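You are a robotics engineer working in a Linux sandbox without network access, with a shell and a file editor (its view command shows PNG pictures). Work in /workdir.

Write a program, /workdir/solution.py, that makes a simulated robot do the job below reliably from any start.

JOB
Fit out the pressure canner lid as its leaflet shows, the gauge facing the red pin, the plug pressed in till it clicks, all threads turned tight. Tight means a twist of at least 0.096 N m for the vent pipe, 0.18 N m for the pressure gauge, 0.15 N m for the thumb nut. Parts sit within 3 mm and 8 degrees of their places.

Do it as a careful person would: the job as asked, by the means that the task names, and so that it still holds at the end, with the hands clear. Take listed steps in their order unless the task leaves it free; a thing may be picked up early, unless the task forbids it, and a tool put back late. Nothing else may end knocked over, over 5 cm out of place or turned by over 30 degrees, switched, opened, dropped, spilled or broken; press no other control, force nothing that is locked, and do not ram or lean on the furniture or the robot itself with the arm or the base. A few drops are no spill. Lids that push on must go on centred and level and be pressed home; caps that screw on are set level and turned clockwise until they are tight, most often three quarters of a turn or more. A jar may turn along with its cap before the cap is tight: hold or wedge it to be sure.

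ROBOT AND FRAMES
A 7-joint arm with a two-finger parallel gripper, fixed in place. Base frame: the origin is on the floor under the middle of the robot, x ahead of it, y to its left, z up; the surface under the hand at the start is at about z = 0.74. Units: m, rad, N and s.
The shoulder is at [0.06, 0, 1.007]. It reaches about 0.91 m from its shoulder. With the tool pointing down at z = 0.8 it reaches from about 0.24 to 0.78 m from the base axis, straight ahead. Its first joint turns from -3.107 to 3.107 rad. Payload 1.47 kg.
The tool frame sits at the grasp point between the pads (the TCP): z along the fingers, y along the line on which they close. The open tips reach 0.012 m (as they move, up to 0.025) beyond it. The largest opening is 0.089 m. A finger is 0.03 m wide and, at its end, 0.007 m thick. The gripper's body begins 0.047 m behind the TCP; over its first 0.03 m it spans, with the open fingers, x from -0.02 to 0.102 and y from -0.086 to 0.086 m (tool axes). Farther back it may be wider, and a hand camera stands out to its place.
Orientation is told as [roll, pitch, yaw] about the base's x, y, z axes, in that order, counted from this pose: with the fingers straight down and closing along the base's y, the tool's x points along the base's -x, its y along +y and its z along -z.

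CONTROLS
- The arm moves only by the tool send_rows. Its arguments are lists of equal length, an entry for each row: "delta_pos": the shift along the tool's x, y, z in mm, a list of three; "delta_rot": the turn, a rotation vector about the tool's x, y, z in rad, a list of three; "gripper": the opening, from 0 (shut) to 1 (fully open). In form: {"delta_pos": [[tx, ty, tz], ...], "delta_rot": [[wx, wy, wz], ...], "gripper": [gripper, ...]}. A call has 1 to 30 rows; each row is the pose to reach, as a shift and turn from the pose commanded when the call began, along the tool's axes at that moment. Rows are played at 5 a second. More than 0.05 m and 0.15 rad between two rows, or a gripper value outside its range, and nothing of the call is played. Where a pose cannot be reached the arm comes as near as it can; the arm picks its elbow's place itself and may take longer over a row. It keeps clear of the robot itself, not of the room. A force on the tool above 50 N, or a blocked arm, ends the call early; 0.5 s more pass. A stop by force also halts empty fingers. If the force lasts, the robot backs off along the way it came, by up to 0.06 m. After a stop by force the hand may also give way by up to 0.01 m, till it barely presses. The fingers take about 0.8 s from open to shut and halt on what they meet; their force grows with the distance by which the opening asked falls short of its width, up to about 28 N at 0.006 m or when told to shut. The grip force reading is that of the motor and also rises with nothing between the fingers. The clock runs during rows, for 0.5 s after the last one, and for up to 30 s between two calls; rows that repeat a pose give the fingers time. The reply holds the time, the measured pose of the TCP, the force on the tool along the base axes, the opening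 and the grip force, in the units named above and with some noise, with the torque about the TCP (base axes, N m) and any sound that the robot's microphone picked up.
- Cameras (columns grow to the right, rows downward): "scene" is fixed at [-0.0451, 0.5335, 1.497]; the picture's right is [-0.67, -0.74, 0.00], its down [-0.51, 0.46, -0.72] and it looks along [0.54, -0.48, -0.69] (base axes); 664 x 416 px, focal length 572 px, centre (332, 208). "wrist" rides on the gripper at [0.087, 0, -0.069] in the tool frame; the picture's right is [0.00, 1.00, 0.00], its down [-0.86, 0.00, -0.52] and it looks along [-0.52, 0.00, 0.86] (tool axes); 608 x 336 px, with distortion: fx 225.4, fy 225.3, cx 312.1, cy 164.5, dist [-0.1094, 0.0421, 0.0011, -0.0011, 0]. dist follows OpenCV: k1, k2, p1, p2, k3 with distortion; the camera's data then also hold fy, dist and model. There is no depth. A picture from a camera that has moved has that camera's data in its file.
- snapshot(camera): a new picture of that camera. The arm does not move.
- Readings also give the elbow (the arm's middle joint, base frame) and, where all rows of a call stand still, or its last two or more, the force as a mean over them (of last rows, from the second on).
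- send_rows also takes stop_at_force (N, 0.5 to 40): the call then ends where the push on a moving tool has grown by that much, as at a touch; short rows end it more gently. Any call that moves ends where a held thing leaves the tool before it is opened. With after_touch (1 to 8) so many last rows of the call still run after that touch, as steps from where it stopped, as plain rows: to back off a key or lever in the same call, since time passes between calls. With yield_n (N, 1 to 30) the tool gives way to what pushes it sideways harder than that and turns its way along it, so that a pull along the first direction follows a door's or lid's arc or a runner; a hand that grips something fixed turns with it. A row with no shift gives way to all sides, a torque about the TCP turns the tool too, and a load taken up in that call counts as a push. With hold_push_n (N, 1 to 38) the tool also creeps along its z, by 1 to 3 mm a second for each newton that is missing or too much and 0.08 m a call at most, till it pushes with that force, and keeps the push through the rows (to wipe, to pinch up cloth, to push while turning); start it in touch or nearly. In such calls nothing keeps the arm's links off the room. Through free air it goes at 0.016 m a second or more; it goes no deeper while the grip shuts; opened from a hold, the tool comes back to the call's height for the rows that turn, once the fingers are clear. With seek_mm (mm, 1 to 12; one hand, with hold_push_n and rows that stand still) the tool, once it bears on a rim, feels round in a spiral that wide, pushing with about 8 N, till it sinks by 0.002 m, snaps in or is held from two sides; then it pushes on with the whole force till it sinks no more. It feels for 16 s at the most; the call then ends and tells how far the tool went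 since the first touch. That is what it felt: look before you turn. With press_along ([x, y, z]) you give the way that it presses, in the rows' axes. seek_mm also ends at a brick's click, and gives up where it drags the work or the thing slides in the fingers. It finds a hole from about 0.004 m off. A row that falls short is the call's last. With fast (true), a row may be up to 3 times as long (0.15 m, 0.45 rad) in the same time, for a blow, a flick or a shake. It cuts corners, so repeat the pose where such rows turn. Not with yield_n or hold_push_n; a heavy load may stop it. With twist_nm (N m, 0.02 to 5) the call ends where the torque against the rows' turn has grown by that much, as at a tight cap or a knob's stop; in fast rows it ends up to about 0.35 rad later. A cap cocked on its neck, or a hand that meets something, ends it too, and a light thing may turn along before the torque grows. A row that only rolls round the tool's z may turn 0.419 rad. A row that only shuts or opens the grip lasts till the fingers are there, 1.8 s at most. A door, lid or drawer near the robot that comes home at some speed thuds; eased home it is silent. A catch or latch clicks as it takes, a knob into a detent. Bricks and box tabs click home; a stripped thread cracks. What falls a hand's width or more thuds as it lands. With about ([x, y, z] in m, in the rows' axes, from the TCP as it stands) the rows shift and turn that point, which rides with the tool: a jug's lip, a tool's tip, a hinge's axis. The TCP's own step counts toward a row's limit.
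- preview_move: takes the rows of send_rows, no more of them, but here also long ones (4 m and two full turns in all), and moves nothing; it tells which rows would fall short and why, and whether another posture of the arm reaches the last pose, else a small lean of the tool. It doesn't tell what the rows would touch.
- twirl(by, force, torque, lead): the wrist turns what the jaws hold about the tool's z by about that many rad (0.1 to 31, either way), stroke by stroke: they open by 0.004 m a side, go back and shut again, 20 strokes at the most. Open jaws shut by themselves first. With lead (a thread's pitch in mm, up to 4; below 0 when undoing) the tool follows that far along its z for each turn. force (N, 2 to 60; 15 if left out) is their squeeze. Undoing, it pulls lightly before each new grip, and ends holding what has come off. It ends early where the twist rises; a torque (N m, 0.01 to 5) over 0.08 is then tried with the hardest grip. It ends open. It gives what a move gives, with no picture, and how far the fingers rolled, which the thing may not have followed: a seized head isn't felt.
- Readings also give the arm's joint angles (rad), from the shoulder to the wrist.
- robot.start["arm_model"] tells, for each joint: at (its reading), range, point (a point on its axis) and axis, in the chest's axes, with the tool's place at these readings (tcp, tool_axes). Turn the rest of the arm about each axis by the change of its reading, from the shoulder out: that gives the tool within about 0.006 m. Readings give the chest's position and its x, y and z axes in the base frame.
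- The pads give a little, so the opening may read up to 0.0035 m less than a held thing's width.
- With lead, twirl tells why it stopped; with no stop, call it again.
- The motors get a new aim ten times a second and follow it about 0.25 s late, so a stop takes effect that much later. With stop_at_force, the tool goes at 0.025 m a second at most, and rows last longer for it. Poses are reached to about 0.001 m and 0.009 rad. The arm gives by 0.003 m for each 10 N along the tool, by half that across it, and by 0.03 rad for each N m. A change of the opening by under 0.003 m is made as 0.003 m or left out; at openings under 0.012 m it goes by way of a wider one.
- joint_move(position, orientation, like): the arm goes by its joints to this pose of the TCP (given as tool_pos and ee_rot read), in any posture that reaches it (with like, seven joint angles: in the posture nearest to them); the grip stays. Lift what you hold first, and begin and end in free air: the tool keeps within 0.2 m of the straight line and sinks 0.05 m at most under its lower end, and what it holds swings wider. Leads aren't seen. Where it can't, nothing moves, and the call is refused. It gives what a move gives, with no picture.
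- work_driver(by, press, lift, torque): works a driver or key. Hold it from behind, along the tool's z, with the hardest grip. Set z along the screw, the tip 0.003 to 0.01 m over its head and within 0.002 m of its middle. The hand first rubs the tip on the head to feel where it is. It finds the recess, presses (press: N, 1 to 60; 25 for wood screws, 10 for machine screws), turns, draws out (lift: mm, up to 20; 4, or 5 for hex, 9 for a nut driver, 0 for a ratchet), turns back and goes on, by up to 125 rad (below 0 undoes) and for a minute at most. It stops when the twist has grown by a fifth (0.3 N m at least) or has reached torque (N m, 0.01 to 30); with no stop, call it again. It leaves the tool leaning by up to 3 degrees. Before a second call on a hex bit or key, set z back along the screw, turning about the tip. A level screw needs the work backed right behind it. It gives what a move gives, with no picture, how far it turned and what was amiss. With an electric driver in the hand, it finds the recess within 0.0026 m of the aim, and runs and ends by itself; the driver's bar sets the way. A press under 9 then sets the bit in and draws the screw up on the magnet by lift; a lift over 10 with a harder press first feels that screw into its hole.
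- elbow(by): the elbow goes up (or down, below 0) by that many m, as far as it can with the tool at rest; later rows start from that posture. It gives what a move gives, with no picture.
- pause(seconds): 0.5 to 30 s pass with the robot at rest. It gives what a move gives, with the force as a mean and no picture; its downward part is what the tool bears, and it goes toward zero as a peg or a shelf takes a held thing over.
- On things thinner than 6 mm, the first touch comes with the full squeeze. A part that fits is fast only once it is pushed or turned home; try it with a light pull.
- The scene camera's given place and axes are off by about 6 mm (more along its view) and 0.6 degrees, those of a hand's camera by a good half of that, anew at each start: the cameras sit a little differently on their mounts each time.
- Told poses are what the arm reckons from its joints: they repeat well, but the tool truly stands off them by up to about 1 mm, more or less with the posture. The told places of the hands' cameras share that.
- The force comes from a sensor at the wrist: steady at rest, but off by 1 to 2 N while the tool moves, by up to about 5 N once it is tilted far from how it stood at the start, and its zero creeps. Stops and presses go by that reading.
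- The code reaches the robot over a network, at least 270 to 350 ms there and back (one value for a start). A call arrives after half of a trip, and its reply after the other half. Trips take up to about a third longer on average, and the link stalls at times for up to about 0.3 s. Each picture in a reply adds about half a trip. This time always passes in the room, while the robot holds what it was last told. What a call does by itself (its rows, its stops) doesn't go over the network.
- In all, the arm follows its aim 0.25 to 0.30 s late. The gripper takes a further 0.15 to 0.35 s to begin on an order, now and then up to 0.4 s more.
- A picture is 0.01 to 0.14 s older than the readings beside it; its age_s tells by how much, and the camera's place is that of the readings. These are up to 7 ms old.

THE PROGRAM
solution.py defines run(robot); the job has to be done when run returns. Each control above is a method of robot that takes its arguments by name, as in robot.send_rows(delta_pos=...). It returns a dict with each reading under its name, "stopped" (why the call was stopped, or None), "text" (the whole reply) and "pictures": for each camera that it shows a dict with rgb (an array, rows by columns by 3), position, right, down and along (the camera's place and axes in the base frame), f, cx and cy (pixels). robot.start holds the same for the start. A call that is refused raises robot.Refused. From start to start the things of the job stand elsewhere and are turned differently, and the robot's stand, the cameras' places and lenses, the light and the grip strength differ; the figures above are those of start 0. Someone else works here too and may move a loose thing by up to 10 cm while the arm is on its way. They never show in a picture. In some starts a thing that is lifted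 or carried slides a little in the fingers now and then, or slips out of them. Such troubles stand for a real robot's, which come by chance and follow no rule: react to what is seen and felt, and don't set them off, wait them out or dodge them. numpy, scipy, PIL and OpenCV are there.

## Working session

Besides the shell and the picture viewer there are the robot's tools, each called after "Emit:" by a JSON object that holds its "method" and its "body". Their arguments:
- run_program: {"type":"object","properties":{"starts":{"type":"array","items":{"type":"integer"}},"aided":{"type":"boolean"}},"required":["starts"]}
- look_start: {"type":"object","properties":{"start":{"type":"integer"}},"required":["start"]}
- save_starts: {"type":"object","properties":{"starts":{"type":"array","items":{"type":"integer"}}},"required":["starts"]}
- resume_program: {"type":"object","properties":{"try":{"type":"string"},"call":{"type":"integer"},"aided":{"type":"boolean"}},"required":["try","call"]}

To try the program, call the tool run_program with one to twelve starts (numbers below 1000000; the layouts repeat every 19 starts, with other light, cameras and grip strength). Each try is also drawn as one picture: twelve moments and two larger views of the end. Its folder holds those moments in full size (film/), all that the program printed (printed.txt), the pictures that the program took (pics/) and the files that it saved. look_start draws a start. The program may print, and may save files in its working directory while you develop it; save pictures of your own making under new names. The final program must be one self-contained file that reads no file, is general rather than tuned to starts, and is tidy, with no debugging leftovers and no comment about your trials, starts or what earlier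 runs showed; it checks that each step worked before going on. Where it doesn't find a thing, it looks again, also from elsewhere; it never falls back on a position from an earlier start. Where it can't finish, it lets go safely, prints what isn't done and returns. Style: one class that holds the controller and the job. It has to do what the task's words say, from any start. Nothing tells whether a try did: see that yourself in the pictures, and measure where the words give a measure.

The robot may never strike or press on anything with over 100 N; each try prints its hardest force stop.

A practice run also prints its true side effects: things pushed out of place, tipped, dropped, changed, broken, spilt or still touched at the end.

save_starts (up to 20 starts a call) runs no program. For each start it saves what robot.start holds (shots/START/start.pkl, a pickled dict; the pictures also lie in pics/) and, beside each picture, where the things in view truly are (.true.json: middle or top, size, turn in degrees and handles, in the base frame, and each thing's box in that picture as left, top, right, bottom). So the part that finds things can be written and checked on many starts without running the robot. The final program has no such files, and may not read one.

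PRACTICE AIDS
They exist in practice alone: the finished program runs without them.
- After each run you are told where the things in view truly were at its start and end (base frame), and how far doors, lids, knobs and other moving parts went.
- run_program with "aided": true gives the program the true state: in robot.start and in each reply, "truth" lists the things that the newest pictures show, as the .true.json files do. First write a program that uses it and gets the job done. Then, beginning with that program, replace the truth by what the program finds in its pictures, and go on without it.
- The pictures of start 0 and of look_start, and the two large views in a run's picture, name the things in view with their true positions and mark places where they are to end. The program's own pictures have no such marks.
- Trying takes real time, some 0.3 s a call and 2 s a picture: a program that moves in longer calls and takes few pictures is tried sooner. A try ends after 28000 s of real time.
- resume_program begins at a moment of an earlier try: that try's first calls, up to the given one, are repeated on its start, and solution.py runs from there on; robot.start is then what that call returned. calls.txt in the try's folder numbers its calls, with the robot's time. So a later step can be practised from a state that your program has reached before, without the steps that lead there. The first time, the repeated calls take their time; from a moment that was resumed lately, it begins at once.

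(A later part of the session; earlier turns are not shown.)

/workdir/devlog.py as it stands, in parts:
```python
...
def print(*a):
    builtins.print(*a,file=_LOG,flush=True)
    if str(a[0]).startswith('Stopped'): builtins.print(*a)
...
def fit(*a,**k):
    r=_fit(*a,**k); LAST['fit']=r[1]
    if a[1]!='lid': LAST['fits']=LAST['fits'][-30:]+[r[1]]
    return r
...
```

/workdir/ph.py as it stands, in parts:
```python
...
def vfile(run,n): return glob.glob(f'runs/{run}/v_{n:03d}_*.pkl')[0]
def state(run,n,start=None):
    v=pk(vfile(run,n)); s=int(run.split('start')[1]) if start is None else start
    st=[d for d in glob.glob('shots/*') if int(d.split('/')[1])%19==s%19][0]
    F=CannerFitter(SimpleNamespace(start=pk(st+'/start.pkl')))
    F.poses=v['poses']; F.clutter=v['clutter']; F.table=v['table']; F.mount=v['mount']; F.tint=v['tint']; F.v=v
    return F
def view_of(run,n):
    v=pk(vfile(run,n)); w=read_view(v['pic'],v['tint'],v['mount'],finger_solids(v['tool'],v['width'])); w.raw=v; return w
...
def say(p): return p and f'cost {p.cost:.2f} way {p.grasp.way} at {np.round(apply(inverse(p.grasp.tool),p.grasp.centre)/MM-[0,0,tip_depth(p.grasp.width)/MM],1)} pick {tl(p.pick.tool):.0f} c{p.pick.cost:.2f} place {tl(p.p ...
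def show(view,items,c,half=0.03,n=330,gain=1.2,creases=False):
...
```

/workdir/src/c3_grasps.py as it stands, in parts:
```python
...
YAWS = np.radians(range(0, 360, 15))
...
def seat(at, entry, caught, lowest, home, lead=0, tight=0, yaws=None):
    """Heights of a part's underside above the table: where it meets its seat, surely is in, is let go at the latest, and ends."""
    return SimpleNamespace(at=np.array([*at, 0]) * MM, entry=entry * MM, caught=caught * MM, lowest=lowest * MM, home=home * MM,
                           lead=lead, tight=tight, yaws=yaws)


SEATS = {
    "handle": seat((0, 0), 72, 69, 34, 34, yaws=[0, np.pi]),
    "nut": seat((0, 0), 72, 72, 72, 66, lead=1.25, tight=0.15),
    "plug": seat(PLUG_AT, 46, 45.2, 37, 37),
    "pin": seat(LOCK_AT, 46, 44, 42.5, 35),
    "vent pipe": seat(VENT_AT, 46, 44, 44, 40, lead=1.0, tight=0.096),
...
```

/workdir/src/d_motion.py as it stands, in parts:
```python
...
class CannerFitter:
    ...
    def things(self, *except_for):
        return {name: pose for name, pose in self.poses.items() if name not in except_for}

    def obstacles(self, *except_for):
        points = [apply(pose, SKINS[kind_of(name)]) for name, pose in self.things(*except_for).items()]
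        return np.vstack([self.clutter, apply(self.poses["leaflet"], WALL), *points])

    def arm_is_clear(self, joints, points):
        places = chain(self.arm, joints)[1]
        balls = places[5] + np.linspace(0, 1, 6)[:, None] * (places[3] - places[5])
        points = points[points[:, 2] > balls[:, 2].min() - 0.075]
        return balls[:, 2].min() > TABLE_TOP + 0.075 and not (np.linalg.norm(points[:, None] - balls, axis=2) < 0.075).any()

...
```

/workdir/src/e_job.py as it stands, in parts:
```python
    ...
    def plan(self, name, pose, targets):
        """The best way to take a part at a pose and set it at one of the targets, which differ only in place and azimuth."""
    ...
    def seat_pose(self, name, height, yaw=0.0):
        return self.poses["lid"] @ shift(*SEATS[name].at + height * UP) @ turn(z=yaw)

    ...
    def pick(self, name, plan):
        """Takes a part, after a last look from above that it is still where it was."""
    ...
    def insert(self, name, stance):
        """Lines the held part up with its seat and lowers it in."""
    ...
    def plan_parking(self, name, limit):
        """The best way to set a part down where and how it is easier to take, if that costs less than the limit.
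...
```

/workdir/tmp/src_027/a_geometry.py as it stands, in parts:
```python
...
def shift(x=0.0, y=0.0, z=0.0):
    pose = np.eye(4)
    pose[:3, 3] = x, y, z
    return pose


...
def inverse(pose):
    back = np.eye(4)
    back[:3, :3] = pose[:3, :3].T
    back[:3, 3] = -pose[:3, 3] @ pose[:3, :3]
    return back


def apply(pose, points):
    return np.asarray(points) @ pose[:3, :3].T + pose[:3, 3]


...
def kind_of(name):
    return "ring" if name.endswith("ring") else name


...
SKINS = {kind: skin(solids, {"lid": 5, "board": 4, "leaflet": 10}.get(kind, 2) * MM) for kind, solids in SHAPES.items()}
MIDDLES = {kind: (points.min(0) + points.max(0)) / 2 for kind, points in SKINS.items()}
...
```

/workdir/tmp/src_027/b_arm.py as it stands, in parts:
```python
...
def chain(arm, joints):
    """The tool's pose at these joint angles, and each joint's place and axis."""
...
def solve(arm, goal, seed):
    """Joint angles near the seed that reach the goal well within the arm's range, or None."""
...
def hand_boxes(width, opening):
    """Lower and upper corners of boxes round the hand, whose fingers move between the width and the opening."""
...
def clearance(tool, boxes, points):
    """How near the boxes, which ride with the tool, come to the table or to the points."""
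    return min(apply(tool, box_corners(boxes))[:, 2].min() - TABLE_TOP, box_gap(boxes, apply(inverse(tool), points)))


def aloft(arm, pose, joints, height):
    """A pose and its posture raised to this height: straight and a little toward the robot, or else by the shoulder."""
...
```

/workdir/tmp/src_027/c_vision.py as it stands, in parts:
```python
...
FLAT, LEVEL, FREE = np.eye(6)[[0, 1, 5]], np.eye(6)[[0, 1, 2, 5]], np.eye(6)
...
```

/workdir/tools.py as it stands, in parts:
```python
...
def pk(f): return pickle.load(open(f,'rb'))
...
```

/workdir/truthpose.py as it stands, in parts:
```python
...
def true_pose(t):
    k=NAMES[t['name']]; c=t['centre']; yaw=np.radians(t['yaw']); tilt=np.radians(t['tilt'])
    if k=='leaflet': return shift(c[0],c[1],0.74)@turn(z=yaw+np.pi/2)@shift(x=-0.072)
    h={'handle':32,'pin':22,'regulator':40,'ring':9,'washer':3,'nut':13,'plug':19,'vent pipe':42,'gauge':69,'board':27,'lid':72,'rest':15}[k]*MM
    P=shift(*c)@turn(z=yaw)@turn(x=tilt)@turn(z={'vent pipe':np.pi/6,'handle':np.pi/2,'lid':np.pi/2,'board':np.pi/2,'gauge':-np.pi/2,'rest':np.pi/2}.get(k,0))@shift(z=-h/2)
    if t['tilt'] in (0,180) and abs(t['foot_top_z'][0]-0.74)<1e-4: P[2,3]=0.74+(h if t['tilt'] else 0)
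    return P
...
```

```bash
cd /workdir; cat tmp/p4.py; cat > tmp/p5.py <<'E'
from ph import *
def why(F,start,end,points,margin):
    width=F.reading['grip_width']; bodies=[('hand',np.eye(4),hand_boxes(width,width))]
    if F.held:
        load=SKINS[kind_of(F.held.name)]; bodies.append(('load',F.held.pose,np.array([[load.min(0),load.max(0)]])))
    js=np.linspace(start,end,int(np.abs(end-start).max()/0.05)+3)[1:]
    for i,j in enumerate(js):
        tool=chain(F.arm,j)[0]
        for n,p,b in bodies:
            c=clearance(tool@p,b,points)
            if c<margin: return f'{n} {c*1000:.1f} at {i}/{len(js)} tcp {np.round(apply(inverse(F.poses["lid"]),tool[:3,3])*1000)}'
        if not F.arm_is_clear(j,points): return f'arm at {i}/{len(js)}'
    return 'ok'
def dbg(F,goal,joints):
    points,here=F.obstacles(),F.tool; print('from',np.round(F.joints,2),'to',np.round(joints,2))
    for rise in (0,0.02,0.04,0.06,0.09,0.14,0.2,0.28):
        height=min(here[2,3],goal[2,3])+rise
        (up,first),(over,last)=aloft(F.arm,here,F.joints,height),aloft(F.arm,goal,joints,height)
        print(rise,why(F,first,last,points,0.01),'|',np.allclose(up[:2],here[:2]) or why(F,F.joints,first,points,1e-4),'|',over is goal or why(F,last,joints,points,1e-4))
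def setpose(F,tool,joints,w):
    F.reading=dict(F.reading,tool_pos=tool[:3,3],ee_rot=Rotation.from_matrix(tool[:3,:3]*[-1,1,-1]).as_euler('xyz'),grip_width=w); F.reading['joint angles']=joints
if __name__=='__main__':
    run='030_start122'; F=state(run,48); name='vent pipe'
    v=pk(vfile(run,47)); setpose(F,v['tool'],v['joints'],v['width'])
    p=F.plan_parking(name,np.inf); print(say(p)); setpose(F,v['tool'],v['joints'],p.grasp.opening)
    goal=shift(z=0.035)@p.pick.tool; j=solve(F.arm,goal,p.pick.joints); print(j,p.pick.joints,solve(F.arm,shift(z=0.05)@p.pick.tool,p.pick.joints))
    if j is not None: dbg(F,goal,j)
    run='030_start121'; F=state(run,73); name='washer'; seat=SEATS[name]
    p=F.plan(name,F.poses[name],[F.seat_pose(name,seat.lowest,y) for y in YAWS]); print(say(p))
    F.held=SimpleNamespace(name=name,pose=inverse(p.grasp.tool)); del F.poses[name]
    t=shift(z=0.03)@p.pick.tool; setpose(F,t,solve(F.arm,t,p.pick.joints),0.024)
    goal=shift(z=seat.entry+0.014-seat.lowest)@p.place.tool; j=solve(F.arm,goal,p.place.joints); print(j)
    if j is not None: dbg(F,goal,j)
E
OMP_NUM_THREADS=1 PYTHONPATH=$PYTHONPATH:. python3 tmp/p5.py; grep -n REFUSED runs/030*/log.txt | cut -c1-170 | head -20
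```

```text
import sys; sys.path.insert(0,'.')
from ph import *
def setat(F,tool,joints,w):
    F.reading={'tool_pos':tool[:3,3],'ee_rot':Rotation.from_matrix(tool[:3,:3]*[-1,1,-1]).as_euler('xyz'),'joint angles':joints,'grip_width':w}
def why(F,a,b,points,margin):
    w=F.reading['grip_width']; boxes=hand_boxes(w,w)
    if F.held:
        load=apply(F.held.pose,SKINS[kind_of(F.held.name)]); boxes=np.vstack([boxes,[[load.min(0),load.max(0)]]])
    Q=np.linspace(a,b,int(np.abs(b-a).max()/0.05)+3)[1:]
    for k,q in enumerate(Q):
        T=chain(F.arm,q)[0]
        if clearance(T,boxes,points)<margin:
            i=np.argmin([clearance(T,boxes[j:j+1],points) for j in range(len(boxes))]); L=apply(inverse(T),points); d=np.linalg.norm(np.maximum(np.maximum(boxes[i,0]-L,L-boxes[i,1]),0),axis=1)
            return f'{k}/{len(Q)} box{i} {d.min()/MM:.0f} at {np.round(apply(inverse(F.poses["lid"]),points[d.argmin()])/MM)}'
        if not F.arm_is_clear(q,points): return f'{k}/{len(Q)} arm'
    return 'ok'
def trav(F,goal,joints):
    points=F.obstacles(); here=F.tool; print('from',F.joints,'to',joints)
    for rise in (0, 0.02, 0.04, 0.06, 0.09, 0.14, 0.2, 0.28):
        height=min(here[2,3],goal[2,3])+rise
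        (up,first),(over,last)=aloft(F.arm,here,F.joints,height),aloft(F.arm,goal,joints,height)
        print(rise,'|',why(F,F.joints,first,points,1e-4),'|',why(F,first,last,points,0.01),'|',why(F,last,joints,points,1e-4))
if __name__=='__main__':
    F=state('020_start104',15); name='handle'
    p=F.plan(name,F.poses[name],[F.seat_pose(name,SEATS[name].lowest,y) for y in YAWS[::12]]); print(say(p))
    tool=shift(z=0.03)@p.pick.tool; setat(F,tool,solve(F.arm,tool,p.pick.joints),0.076)
    F.held=SimpleNamespace(name=name,pose=inverse(p.grasp.tool)); del F.poses[name]
    goal=shift(z=0.072+0.014-0.034)@p.place.tool; trav(F,goal,solve(F.arm,goal,p.place.joints))
    F=state('020_start102',115); name='gauge'
    p=F.plan_parking(name,np.inf); print(say(p)); setat(F,F.v['tool'],F.v['joints'],0.059)
    goal=shift(z=0.035)@p.pick.tool; trav(F,goal,solve(F.arm,goal,p.pick.joints))
cost 3.60 way (0, 90) at [12.  0. -6.] pick 0 c1.95 place 0 c0.00 q [ 1.1  0.6  0.   1.8  0.   0.7 -1.2]
[ 0.252  0.307 -0.     2.161  0.     0.673 -0.122] [ 0.255  0.416  0.     2.122  0.     0.604 -0.119] [ 0.252  0.276 -0.     2.154  0.     0.712 -0.122]
from [ 0.32  0.36 -0.04  2.07  0.02  0.72  1.83] to [ 0.25  0.31 -0.    2.16  0.    0.67 -0.12]
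0 hand 9.9 at 11/40 tcp [-105. -250.   68.] | True | True
0.02 ok | True | ok
0.04 ok | True | ok
0.06 ok | ok | ok
0.09 ok | ok | ok
0.14 ok | ok | ok
0.2 ok | ok | ok
0.28 ok | ok | ok
cost 2.40 way (0, 0) at [ 0. -0. -3.] pick 0 c0.27 place 0 c1.87 q [ 1.   0.7 -0.   1.6 -0.   0.9  0.2]
[ 0.951  0.635  0.     1.545 -0.     0.961  0.167]
from [ 1.34  0.46  0.    1.91 -0.    0.77  0.56] to [ 0.95  0.64  0.    1.55 -0.    0.96  0.17]
0 hand 10.0 at 7/9 tcp [54. 25. 90.] | True | True
0.02 ok | True | True
0.04 ok | True | ok
0.06 ok | ok | ok
0.09 ok | ok | ok
0.14 ok | ok | ok
0.2 ok | ok | ok
0.28 ok | ok | ok
runs/030_start119/log.txt:31:   [148] REFUSED joint_move it found no way there; nothing moved
runs/030_start119/log.txt:39:   [176] REFUSED joint_move it found no way there; nothing moved
runs/030_start119/log.txt:60:   [271] REFUSED joint_move it found no way there; nothing moved
runs/030_start121/log.txt:20:   [114] REFUSED joint_move it found no way there; nothing moved
runs/030_start121/log.txt:56:   [248] REFUSED joint_move it found no way there; nothing moved
runs/030_start123/log.txt:16:   [101] REFUSED joint_move it found no way there; nothing moved
runs/030_start124/log.txt:81:   [371] REFUSED joint_move it found no way there; nothing moved
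```

```bash
cd /workdir; sed -n 236,244p runs/030_start122/calls.txt; sed -n 401,410p runs/030_start121/calls.txt; ls runs/030_start122 | grep -v "^v_"; python3 - <<'E'
import sys; sys.path.insert(0,'.')
from ph import *
for run,ns in (('030_start122',(45,46,47,48,49,50)),):
    for n in ns:
        v=pk(vfile(run,n)); print(n,v['call'],np.round(v['tool'][:3,3],3),np.round(v['joints'],2),v['width'])
E
```

```text
236 626.3 s send_rows
237 626.7 s snapshot
238 636.5 s send_rows
239 638.5 s send_rows
240 640.2 s send_rows
241 641.3 s joint_move
242 642.8 s send_rows
243 645.6 s send_rows
244 645.9 s snapshot
401 1076.4 s send_rows
402 1078.7 s joint_move
403 1080.8 s send_rows
404 1082.5 s send_rows
405 1084.4 s joint_move
406 1085.7 s send_rows
407 1089.9 s send_rows
408 1091.8 s send_rows
409 1093.5 s send_rows
410 1094.8 s joint_move
calls.txt
film
film.png
log.txt
pics
printed.txt
solution.py
45 231 [0.545 0.126 0.81 ] [ 0.25  0.33  0.    2.1   0.    0.71 -0.27] 0.0888
46 234 [0.562 0.125 0.81 ] [ 0.2   0.37  0.04  2.04 -0.03  0.73 -2.35] 0.0888
47 237 [0.552 0.139 0.809] [ 0.32  0.36 -0.04  2.07  0.02  0.72  1.83] 0.0888
48 244 [0.552 0.139 0.809] [ 0.32  0.36 -0.05  2.07  0.03  0.71  1.82] 0.0883
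49 247 [0.546 0.125 0.809] [ 0.22  0.33  0.03  2.11 -0.01  0.7  -0.26] 0.0883
50 250 [0.561 0.126 0.808] [ 0.2   0.37  0.05  2.05 -0.03  0.73 -2.35] 0.0883
```

```bash
cd /workdir; grep -n "plan washer" runs/030_start121/log.txt | head -2; cat > tmp/p6.py <<'E'
from ph import *
sys.path.insert(0,'tmp'); from p5 import why,dbg,setpose
run='030_start122'; F=state(run,48); name='vent pipe'; seat=SEATS[name]
v=pk(vfile(run,47)); setpose(F,v['tool'],v['joints'],v['width'])
p=F.plan(name,F.poses[name],[F.seat_pose(name,seat.lowest,y) for y in YAWS]); print(say(p)); setpose(F,v['tool'],v['joints'],p.grasp.opening)
goal=shift(z=0.035)@p.pick.tool; j=solve(F.arm,goal,p.pick.joints); print(j,p.pick.joints,solve(F.arm,shift(z=0.05)@p.pick.tool,p.pick.joints))
if j is not None: dbg(F,goal,j)
run='030_start121'; F=state(run,73); name='washer'; seat=SEATS[name]
p=F.plan(name,F.poses[name],[F.seat_pose(name,seat.lowest,y) for y in YAWS]); print(say(p), p.pick.joints, F.v['joints'])
E
OMP_NUM_THREADS=1 PYTHONPATH=$PYTHONPATH:. python3 tmp/p6.py
```

```text
90:[394 t=1058 p73] plan washer 0>0 0.9s cost 2.40 way (0, 0) at 0.0 -0.0 -3.0 pick 0 c0.27 place 0 c1.87 q 1.0 0.7 -0.0 1.6 0.0 0.9 0.2
95:[421 t=1112 p77] plan washer 0>0 1.0s cost 3.14 way (0, 0) at 0.0 -0.0 -1.0 pick 0 c0.00 place 0 c1.08 q 1.0 0.7 -0.0 1.6 0.0 0.9 -1.1
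cost 7.10 way (1, 50) at [ 8.  0. -1.] pick -40 c1.88 place 50 c0.19 q [ 0.4  0.3  0.   2.3  1.4  0.8 -2.4]
None [ 0.204  1.135  0.     0.88   0.09   1.859 -0.274] None
cost 2.40 way (0, 0) at [ 0. -0. -3.] pick 0 c0.27 place 0 c1.87 q [ 1.   0.7 -0.   1.6 -0.   0.9  0.2] [ 1.339  0.514  0.     1.923 -0.     0.705  0.555] [ 1.292  0.449  0.052  1.909 -0.035  0.785  0.586]
```

```bash
cd /workdir; cat > tmp/i5.py <<'E'
from ph import *
ims=[]; run='030_start121'
for n in (95,96,97,106,107,116,117,81):
    v=view_of(run,n); T=[true_pose(t) for t in v.raw['truth'] if t['name']=='gauge washer']
    if T: p=T[0]
    F=state(run,n); print(n,len(T),np.round(apply(inverse(F.poses['lid']),p[:3,3])*1000),np.round(np.linalg.norm(v.camera[:3,3]-p[:3,3])*1000),'%.2f'%fit([v],'washer',p,LEVEL,(3,2,2),things=F.things('washer'))[1],'%.2f'%fit([v],'washer',p,LEVEL,(3,2,2),things=F.things('washer'),creases=True)[1])
    ims.append(show(v,[],apply(p,MIDDLES['washer']),0.045,330))
cv2.imwrite('tmp/b.png',np.vstack([np.hstack(ims[:4]),np.hstack(ims[4:8])]))
E
OMP_NUM_THREADS=1 PYTHONPATH=$PYTHONPATH:. python3 tmp/i5.py
```

```text
95 1 [35. 13. 35.] 229.0 0.18 0.28
96 1 [35. 13. 35.] 257.0 0.45 0.47
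97 1 [35. 13. 35.] 233.0 0.14 0.25
106 1 [35. 13. 35.] 226.0 0.36 0.40
107 1 [35. 13. 35.] 222.0 0.19 0.29
116 1 [35. 13. 35.] 216.0 0.18 0.28
117 1 [35. 13. 35.] 237.0 0.15 0.26
81 1 [-151.  241.    0.] 163.0 0.60 0.53
```

View /workdir/tmp/b.png

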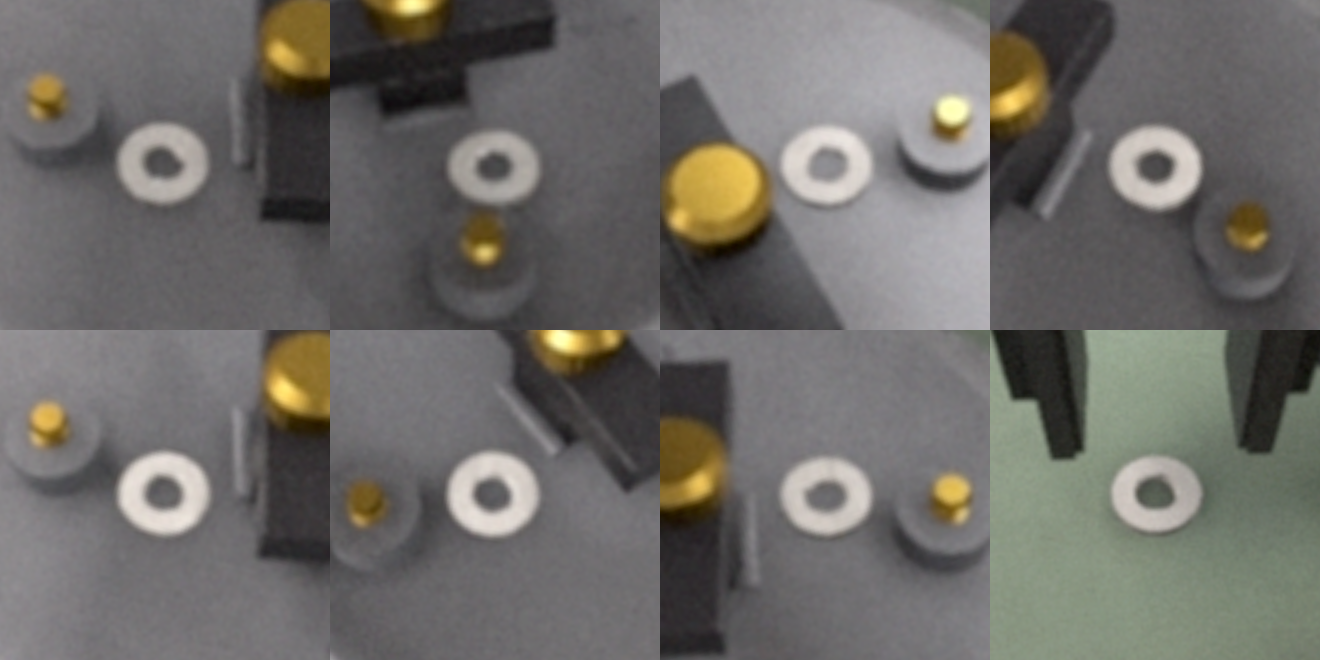

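```bash
cd /workdir && wc -l src/*.py && cat src/a_geometry.py src/b_arm.py
```

```text
  191 src/a_geometry.py
  109 src/b_arm.py
  220 src/c2_finding.py
  108 src/c3_grasps.py
  160 src/c_vision.py
  174 src/d_motion.py
  518 src/e_job.py
 1480 total
"""Fits out a pressure canner lid: handle, thumb nut, plug, lock pin, vent pipe, weights, washer, gauge.

Poses are 4 x 4 matrices in the base frame. A part's own frame has its origin in the middle of its
underside and z along its axis, as it stands on the finished lid.
"""
import contextlib
import functools
import itertools
from types import SimpleNamespace

import cv2
import numpy as np
from scipy.ndimage import distance_transform_edt, maximum_filter, minimum_filter
from scipy.spatial import cKDTree
from scipy.spatial.transform import Rotation

MM = 0.001
UP = np.array([0.0, 0.0, 1.0])
TABLE_TOP = 0.74


# ---------------------------------------------------------------- poses

def shift(x=0.0, y=0.0, z=0.0):
    pose = np.eye(4)
    pose[:3, 3] = x, y, z
    return pose


def turn(x=0.0, y=0.0, z=0.0):
    """The pose that turns by a rotation vector."""
    pose = np.eye(4)
    pose[:3, :3] = cv2.Rodrigues(np.array([x, y, z], float))[0]
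    return pose


def inverse(pose):
    back = np.eye(4)
    back[:3, :3] = pose[:3, :3].T
    back[:3, 3] = -pose[:3, 3] @ pose[:3, :3]
    return back


def apply(pose, points):
    return np.asarray(points) @ pose[:3, :3].T + pose[:3, 3]


def rotation_vector(pose):
    return Rotation.from_matrix(pose[:3, :3]).as_rotvec()


def unit(vectors):
    return vectors / (np.linalg.norm(vectors, axis=-1, keepdims=True) + 1e-12)


def wrap(angle, period=2 * np.pi):
    return (angle + period / 2) % period - period / 2


def bearing(vector):
    return np.arctan2(vector[1], vector[0])


def tool_pose(point, azimuth, tilt=0.0):
    """The hand pointing down with its camera toward the azimuth; a positive tilt raises the camera."""
    return shift(*point) @ turn(z=azimuth) @ turn(y=-tilt) @ turn(x=np.pi)


# ---------------------------------------------------------------- shapes, as convex solids (sizes in mm)

TABLE, WOOD, BRASS, RED, BLACK, GREY, GLOSS, ANY, STEEL = range(9)


def solid(lower, upper, colour, place):
    """The solid between two outlines, as its corners and the planes of its faces."""
    lower, upper = (apply(place, np.array(rim, float) * MM) for rim in (lower, upper))
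    axis = place[:3, 2]
    walls = unit(np.cross(np.roll(lower, -1, 0) - lower, upper - lower))
    offsets = np.r_[(walls * lower).sum(1), -axis @ lower[0], axis @ upper[0]]
    return SimpleNamespace(lower=lower, upper=upper, normals=np.vstack([walls, -axis, axis]), offsets=offsets, colour=colour)


def drum(radius, bottom, top, colour, upper=None, corners=28, at=(0, 0), place=np.eye(4)):
    angles = np.arange(corners) * 2 * np.pi / corners
    rims = [np.c_[at[0] + r * np.cos(angles), at[1] + r * np.sin(angles), np.full(corners, z)]
            for r, z in ((radius, bottom), (upper or radius, top))]
    return solid(*rims, colour, place)


def block(length, width, bottom, top, colour, at=(0, 0), place=np.eye(4)):
    rim = np.array([[1, 1], [-1, 1], [-1, -1], [1, -1]]) * [length / 2, width / 2] + at
    return solid(np.c_[rim, [bottom] * 4], np.c_[rim, [top] * 4], colour, place)


def mouth(radius, height, colour=BLACK, at=(0, 0)):
    """The opening of a bore, drawn on the face that it lies in."""
    return drum(radius, height - 0.03, height + 0.03, colour, at=at)


PLUG_AT, VENT_AT, LOCK_AT, GAUGE_AT = (-38, 65.8), (-38, -65.8), (-70, 0), (66, 0)
DIAL = shift(z=43 * MM) @ turn(y=np.pi / 2)
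SHAPES = {
    "lid": [drum(129.3, 0, 9.5, GREY, corners=60), drum(121.3, 9.5, 25.7, GREY, upper=112.8, corners=48),
            drum(112.8, 25.7, 34, GREY, upper=98, corners=48),
            *[block(16, 26, 0, 7.7, GREY, at=(131, 0), place=turn(z=k * np.pi / 3)) for k in range(6)],
            *[drum(12, 34, 45.5, GREY, corners=16, at=at) for at in (PLUG_AT, VENT_AT, LOCK_AT, GAUGE_AT)],
            mouth(4.85, 45.5, at=PLUG_AT), mouth(5.1, 45.5, at=VENT_AT), mouth(4, 45.5, at=LOCK_AT),
            drum(4.7, 45.5, 55, BRASS, at=GAUGE_AT), drum(3, 34, 72, GREY, corners=12),
            *[block(3, 28, 34, 38, GREY, at=(side * 13.5, 0)) for side in (-1, 1)]],
    "leaflet": [block(2, 420, 0, 312, GREY, place=turn(y=0.39)), block(140, 420, 0, 1.5, GREY, at=(70, 0))],
    "board": [block(230, 56, 0, 18, WOOD), drum(4.6, 18, 27, WOOD, corners=12, at=(80, 0))],
    "rest": [block(44, 44, 0, 5, WOOD), block(42, 10, 5, 15, WOOD)],
    "handle": [block(21.5, 26, 0, 18.5, GLOSS), block(21.5, 75, 18.5, 32, GLOSS)],
    "nut": [drum(12, 0, 9.7, BRASS), drum(12, 9.7, 13.2, BRASS, upper=9.3)],
    "plug": [drum(3.8, 0, 9.5, BLACK), drum(10, 9.5, 17.5, BLACK), drum(10, 17.5, 19, BLACK, upper=8.5)],
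    "pin": [drum(3.3, 0, 11.5, STEEL), drum(7.5, 11.5, 21, RED), drum(7.5, 21, 22, RED, upper=6.5)],
    "vent pipe": [drum(3.6, 0, 6.5, BRASS), drum(11, 6.5, 16.7, BRASS, corners=6), drum(3.4, 16.7, 41.7, BRASS)],
    "regulator": [drum(17, 0, 6.2, STEEL), drum(8.7, 6.2, 26.4, STEEL), drum(8.8, 26.4, 38.2, BLACK), drum(8.8, 38.2, 40, BLACK, upper=7.5)],
    "ring": [drum(19, 0, 9, STEEL), mouth(9.8, 9, ANY), mouth(9.8, 0, ANY)],
    "washer": [drum(12.2, 1.3, 3, GREY), mouth(5.4, 3, ANY)],
    "gauge": [drum(11.4, 0, 11, BRASS, corners=6), drum(5.8, 11, 18, BRASS),
              drum(26, -8.8, 10, STEEL, corners=40, place=DIAL), drum(24.5, -10, -8.8, STEEL, upper=26, corners=40, place=DIAL)],
}


def kind_of(name):
    return "ring" if name.endswith("ring") else name


def cast(solids, eye, targets, up=UP):
    """For the rays from the eye through the targets: how far they get (1 at the target), and the colour met.

    Polished steel looks grey where it mirrors the ceiling, and can have any colour elsewhere.
    """
    rays = targets - eye
    depth, colour = np.full(len(rays), np.inf), np.full(len(rays), ANY)
    for body in solids:
        slope = body.normals @ rays.T + 1e-15
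        reach = (body.offsets - body.normals @ eye)[:, None] / slope
        entries = np.where(slope < 0, reach, -np.inf)
        entry = entries.max(0)
        hit = (entry < np.where(slope < 0, np.inf, reach).min(0)) & (entry > 0) & (entry < depth)
        depth[hit], colour[hit] = entry[hit], body.colour
        if body.colour == STEEL:
            incoming, normals = unit(rays[hit]), body.normals[entries[:, hit].argmax(0)]
            mirrored = incoming - 2 * (incoming * normals).sum(1, keepdims=True) * normals
            colour[hit] = np.where(mirrored @ up > 0.1, GREY, ANY)
    return depth, colour


def strew(starts, ends, spacing):
    """Points along line segments, with each one's direction."""
    counts = np.maximum(1, np.round(np.linalg.norm(ends - starts, axis=1) / spacing)).astype(int)
    which = np.repeat(np.arange(len(counts)), counts)
    share = (np.arange(len(which)) - (np.cumsum(counts) - counts)[which] + 0.5) / counts[which]
    return starts[which] + share[:, None] * (ends - starts)[which], unit(ends - starts)[which]


def outline(solids, pose, eye, spacing):
    """The edges seen from the eye: points, directions across them, and the colours behind and ahead."""
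    eye, starts, ends = apply(inverse(pose), eye), [], []
    for body in solids:
        facing = body.normals[:-2] @ eye > body.offsets[:-2]
        seams = facing != np.roll(facing, 1)
        starts += [body.lower, body.upper, body.lower[seams]]
        ends += [np.roll(body.lower, -1, 0), np.roll(body.upper, -1, 0), body.upper[seams]]
    points, along = strew(np.vstack(starts), np.vstack(ends), spacing)
    seen = cast(solids, eye, points)[0] > 1 - 0.2 * MM / np.linalg.norm(points - eye, axis=1)
    points, across = points[seen], unit(np.cross(along[seen], points[seen] - eye))
    beside = np.vstack([points - 0.1 * MM * across, points + 0.1 * MM * across])
    behind, ahead = cast(solids, eye, beside, pose[2, :3])[1].reshape(2, -1)
    return apply(pose, points), across @ pose[:3, :3].T, behind, ahead


def skin(solids, spacing):
    """Points spread over the surfaces of the solids."""
    rings = []
    for body in solids:
        levels = np.linspace(0, 1, int(np.linalg.norm(body.upper[0] - body.lower[0]) / spacing) + 2)
        rings += [body.lower + level * (body.upper - body.lower) for level in levels]
        for rim in (body.lower, body.upper):
            middle = rim.mean(0)
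            rings += [middle + share * (rim - middle)
                      for share in np.linspace(0, 1, int(np.linalg.norm(rim[0] - middle) / spacing) + 2)]
    points = strew(np.vstack(rings), np.vstack([np.roll(ring, -1, 0) for ring in rings]), spacing / 2)[0]
    return points[np.unique(np.round(points / spacing), axis=0, return_index=True)[1]]


SKINS = {kind: skin(solids, {"lid": 5, "board": 4, "leaflet": 10}.get(kind, 2) * MM) for kind, solids in SHAPES.items()}
MIDDLES = {kind: (points.min(0) + points.max(0)) / 2 for kind, points in SKINS.items()}
RADII = {kind: np.linalg.norm(points - MIDDLES[kind], axis=1).max() for kind, points in SKINS.items()}


# ---------------------------------------------------------------- the arm and the hand

FULL_OPENING = 0.0888
GIVE = 0.15 * MM
CAMERA_AT, CAMERA_AIM = np.array([0.087, 0, -0.069]), np.array([-0.52, 0, 0.854])


def read_arm(start):
    model, chest = start["arm_model"], shift(*start["chest position"])
    chest[:3, :3] = np.transpose(start["chest axes"])
    tool = shift(*model["tcp"])
    tool[:3, :3] = np.transpose(model["tool_axes"])
    return SimpleNamespace(joints=np.array(model["at"]), limits=np.array(model["range"]), tool=chest @ tool,
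                           points=apply(chest, model["point"]), axes=unit(np.array(model["axis"])) @ chest[:3, :3].T)


def chain(arm, joints):
    """The tool's pose at these joint angles, and each joint's place and axis."""
    pose, points, axes = np.eye(4), [], []
    for point, axis, angle in zip(arm.points, arm.axes, joints - arm.joints):
        points.append(apply(pose, point))
        axes.append(pose[:3, :3] @ axis)
        link = turn(*axis * angle)
        link[:3, 3] = point - link[:3, :3] @ point
        pose = pose @ link
    return pose @ arm.tool, np.array(points), np.array(axes)


def solve(arm, goal, seed):
    """Joint angles near the seed that reach the goal well within the arm's range, or None."""
    joints = np.array(seed, float)
    for _ in range(40):
        pose, points, axes = chain(arm, joints)
        error = np.r_[goal[:3, 3] - pose[:3, 3], 0.3 * cv2.Rodrigues(goal[:3, :3] @ pose[:3, :3].T)[0].ravel()]
        if np.linalg.norm(error) < 0.3 * MM and abs(joints[2]) < 0.02:
            joints = wrap(joints)
            free = np.minimum(joints - arm.limits[:, 0], arm.limits[:, 1] - joints).min() > 0.25
            bent = np.linalg.norm(points[5] - points[1]) < 0.635 and joints[5] > 0.25
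            return joints if free and bent else None
        slopes = np.vstack([np.cross(axes, pose[:3, 3] - points).T, 0.3 * axes.T, np.eye(7)[2]])
        step = np.linalg.solve(slopes.T @ slopes + 2e-4 * np.eye(7), slopes.T @ np.r_[error, -joints[2]])
        joints += step * 0.5 / max(0.5, np.abs(step).max())
        joints[3] = max(joints[3], 0.55)
    return None


def postures(arm, goal):
    """The elbow-up postures that reach the goal, one for each way of bending the wrist."""
    azimuth = bearing(goal[:3, 3] - 0.2 * goal[:3, 2] - arm.points[0])
    roll = wrap(azimuth - bearing(goal[:3, 0]))
    side = np.sign(np.cross([np.cos(azimuth), np.sin(azimuth), 0], goal[:3, 2])[2])
    twists = (0, 1.6 * side) if goal[2, 2] > -0.75 else (0,)
    found = [solve(arm, goal, [azimuth, 0.3, 0, 1.8, twist, 1.3, roll]) for twist in twists]
    return [joints for joints in found if joints is not None]


def tip_depth(width):
    """How far the fingertips reach beyond the TCP at this opening."""
    return np.sqrt(0.055 ** 2 - (width / 2 - 0.0089) ** 2) - 0.0301


def hand_boxes(width, opening):
    """Lower and upper corners of boxes round the hand, whose fingers move between the width and the opening."""
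    tip, inner, outer = tip_depth(width) / MM, width / 2 / MM, opening / 2 / MM
    fingers = [[(-15, inner, tip - 14), (15, outer + 8, tip)],
               [(-16, inner, tip - 40), (16, outer + 13, tip - 14)],
               [(-22, inner, tip - 110), (22, max(outer + 44, 66), tip - 40)]]
    fingers += [[(low[0], -high[1], low[2]), (high[0], -low[1], high[2])] for low, high in fingers]
    body = [[(-29, -54, -80), (29, 54, -43)], [(-58, -54, -150), (42, 54, -78)], [(-45, -45, -290), (45, 45, -150)],
            [(25, -25, -115), (85, 25, -78)], [(69, -25, -103), (107, 25, -65)]]
    return np.array(fingers + body) * MM


def box_corners(boxes):
    picks = np.indices((2, 2, 2)).reshape(3, -1).T
    return boxes[:, picks, np.arange(3)].reshape(-1, 3)


def box_gap(boxes, points):
    """The distance from the boxes to the nearest of the points, up to 30 mm."""
    points = points[np.all((points > boxes.min((0, 1)) - 0.03) & (points < boxes.max((0, 1)) + 0.03), axis=1)][:, None]
    outside = np.maximum(np.maximum(boxes[:, 0] - points, points - boxes[:, 1]), 0)
    return np.sqrt((outside ** 2).sum(2).min(initial=0.03 ** 2))


def clearance(tool, boxes, points):
    """How near the boxes, which ride with the tool, come to the table or to the points."""
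    return min(apply(tool, box_corners(boxes))[:, 2].min() - TABLE_TOP, box_gap(boxes, apply(inverse(tool), points)))


def aloft(arm, pose, joints, height):
    """A pose and its posture raised to this height: straight and a little toward the robot, or else by the shoulder."""
    rise = height - pose[2, 3]
    if rise < MM:
        return pose, joints
    high = shift(*rise * UP - 0.5 * max(rise - 0.05, 0) * unit(pose[:3, 3] * [1, 1, 0])) @ pose
    raised = solve(arm, high, joints)
    if raised is None:
        raised = joints - np.eye(7)[1] * rise / np.linalg.norm(pose[:2, 3])
        high = chain(arm, raised)[0]
    return high, raised


def finger_solids(tool, width):
    """What the hand hides from its own camera."""
    return [block(*(high - low)[:2], low[2], high[2], BLACK, at=(low + high)[:2] / 2, place=tool)
            for low, high in hand_boxes(width, width)[:6] / MM]
```

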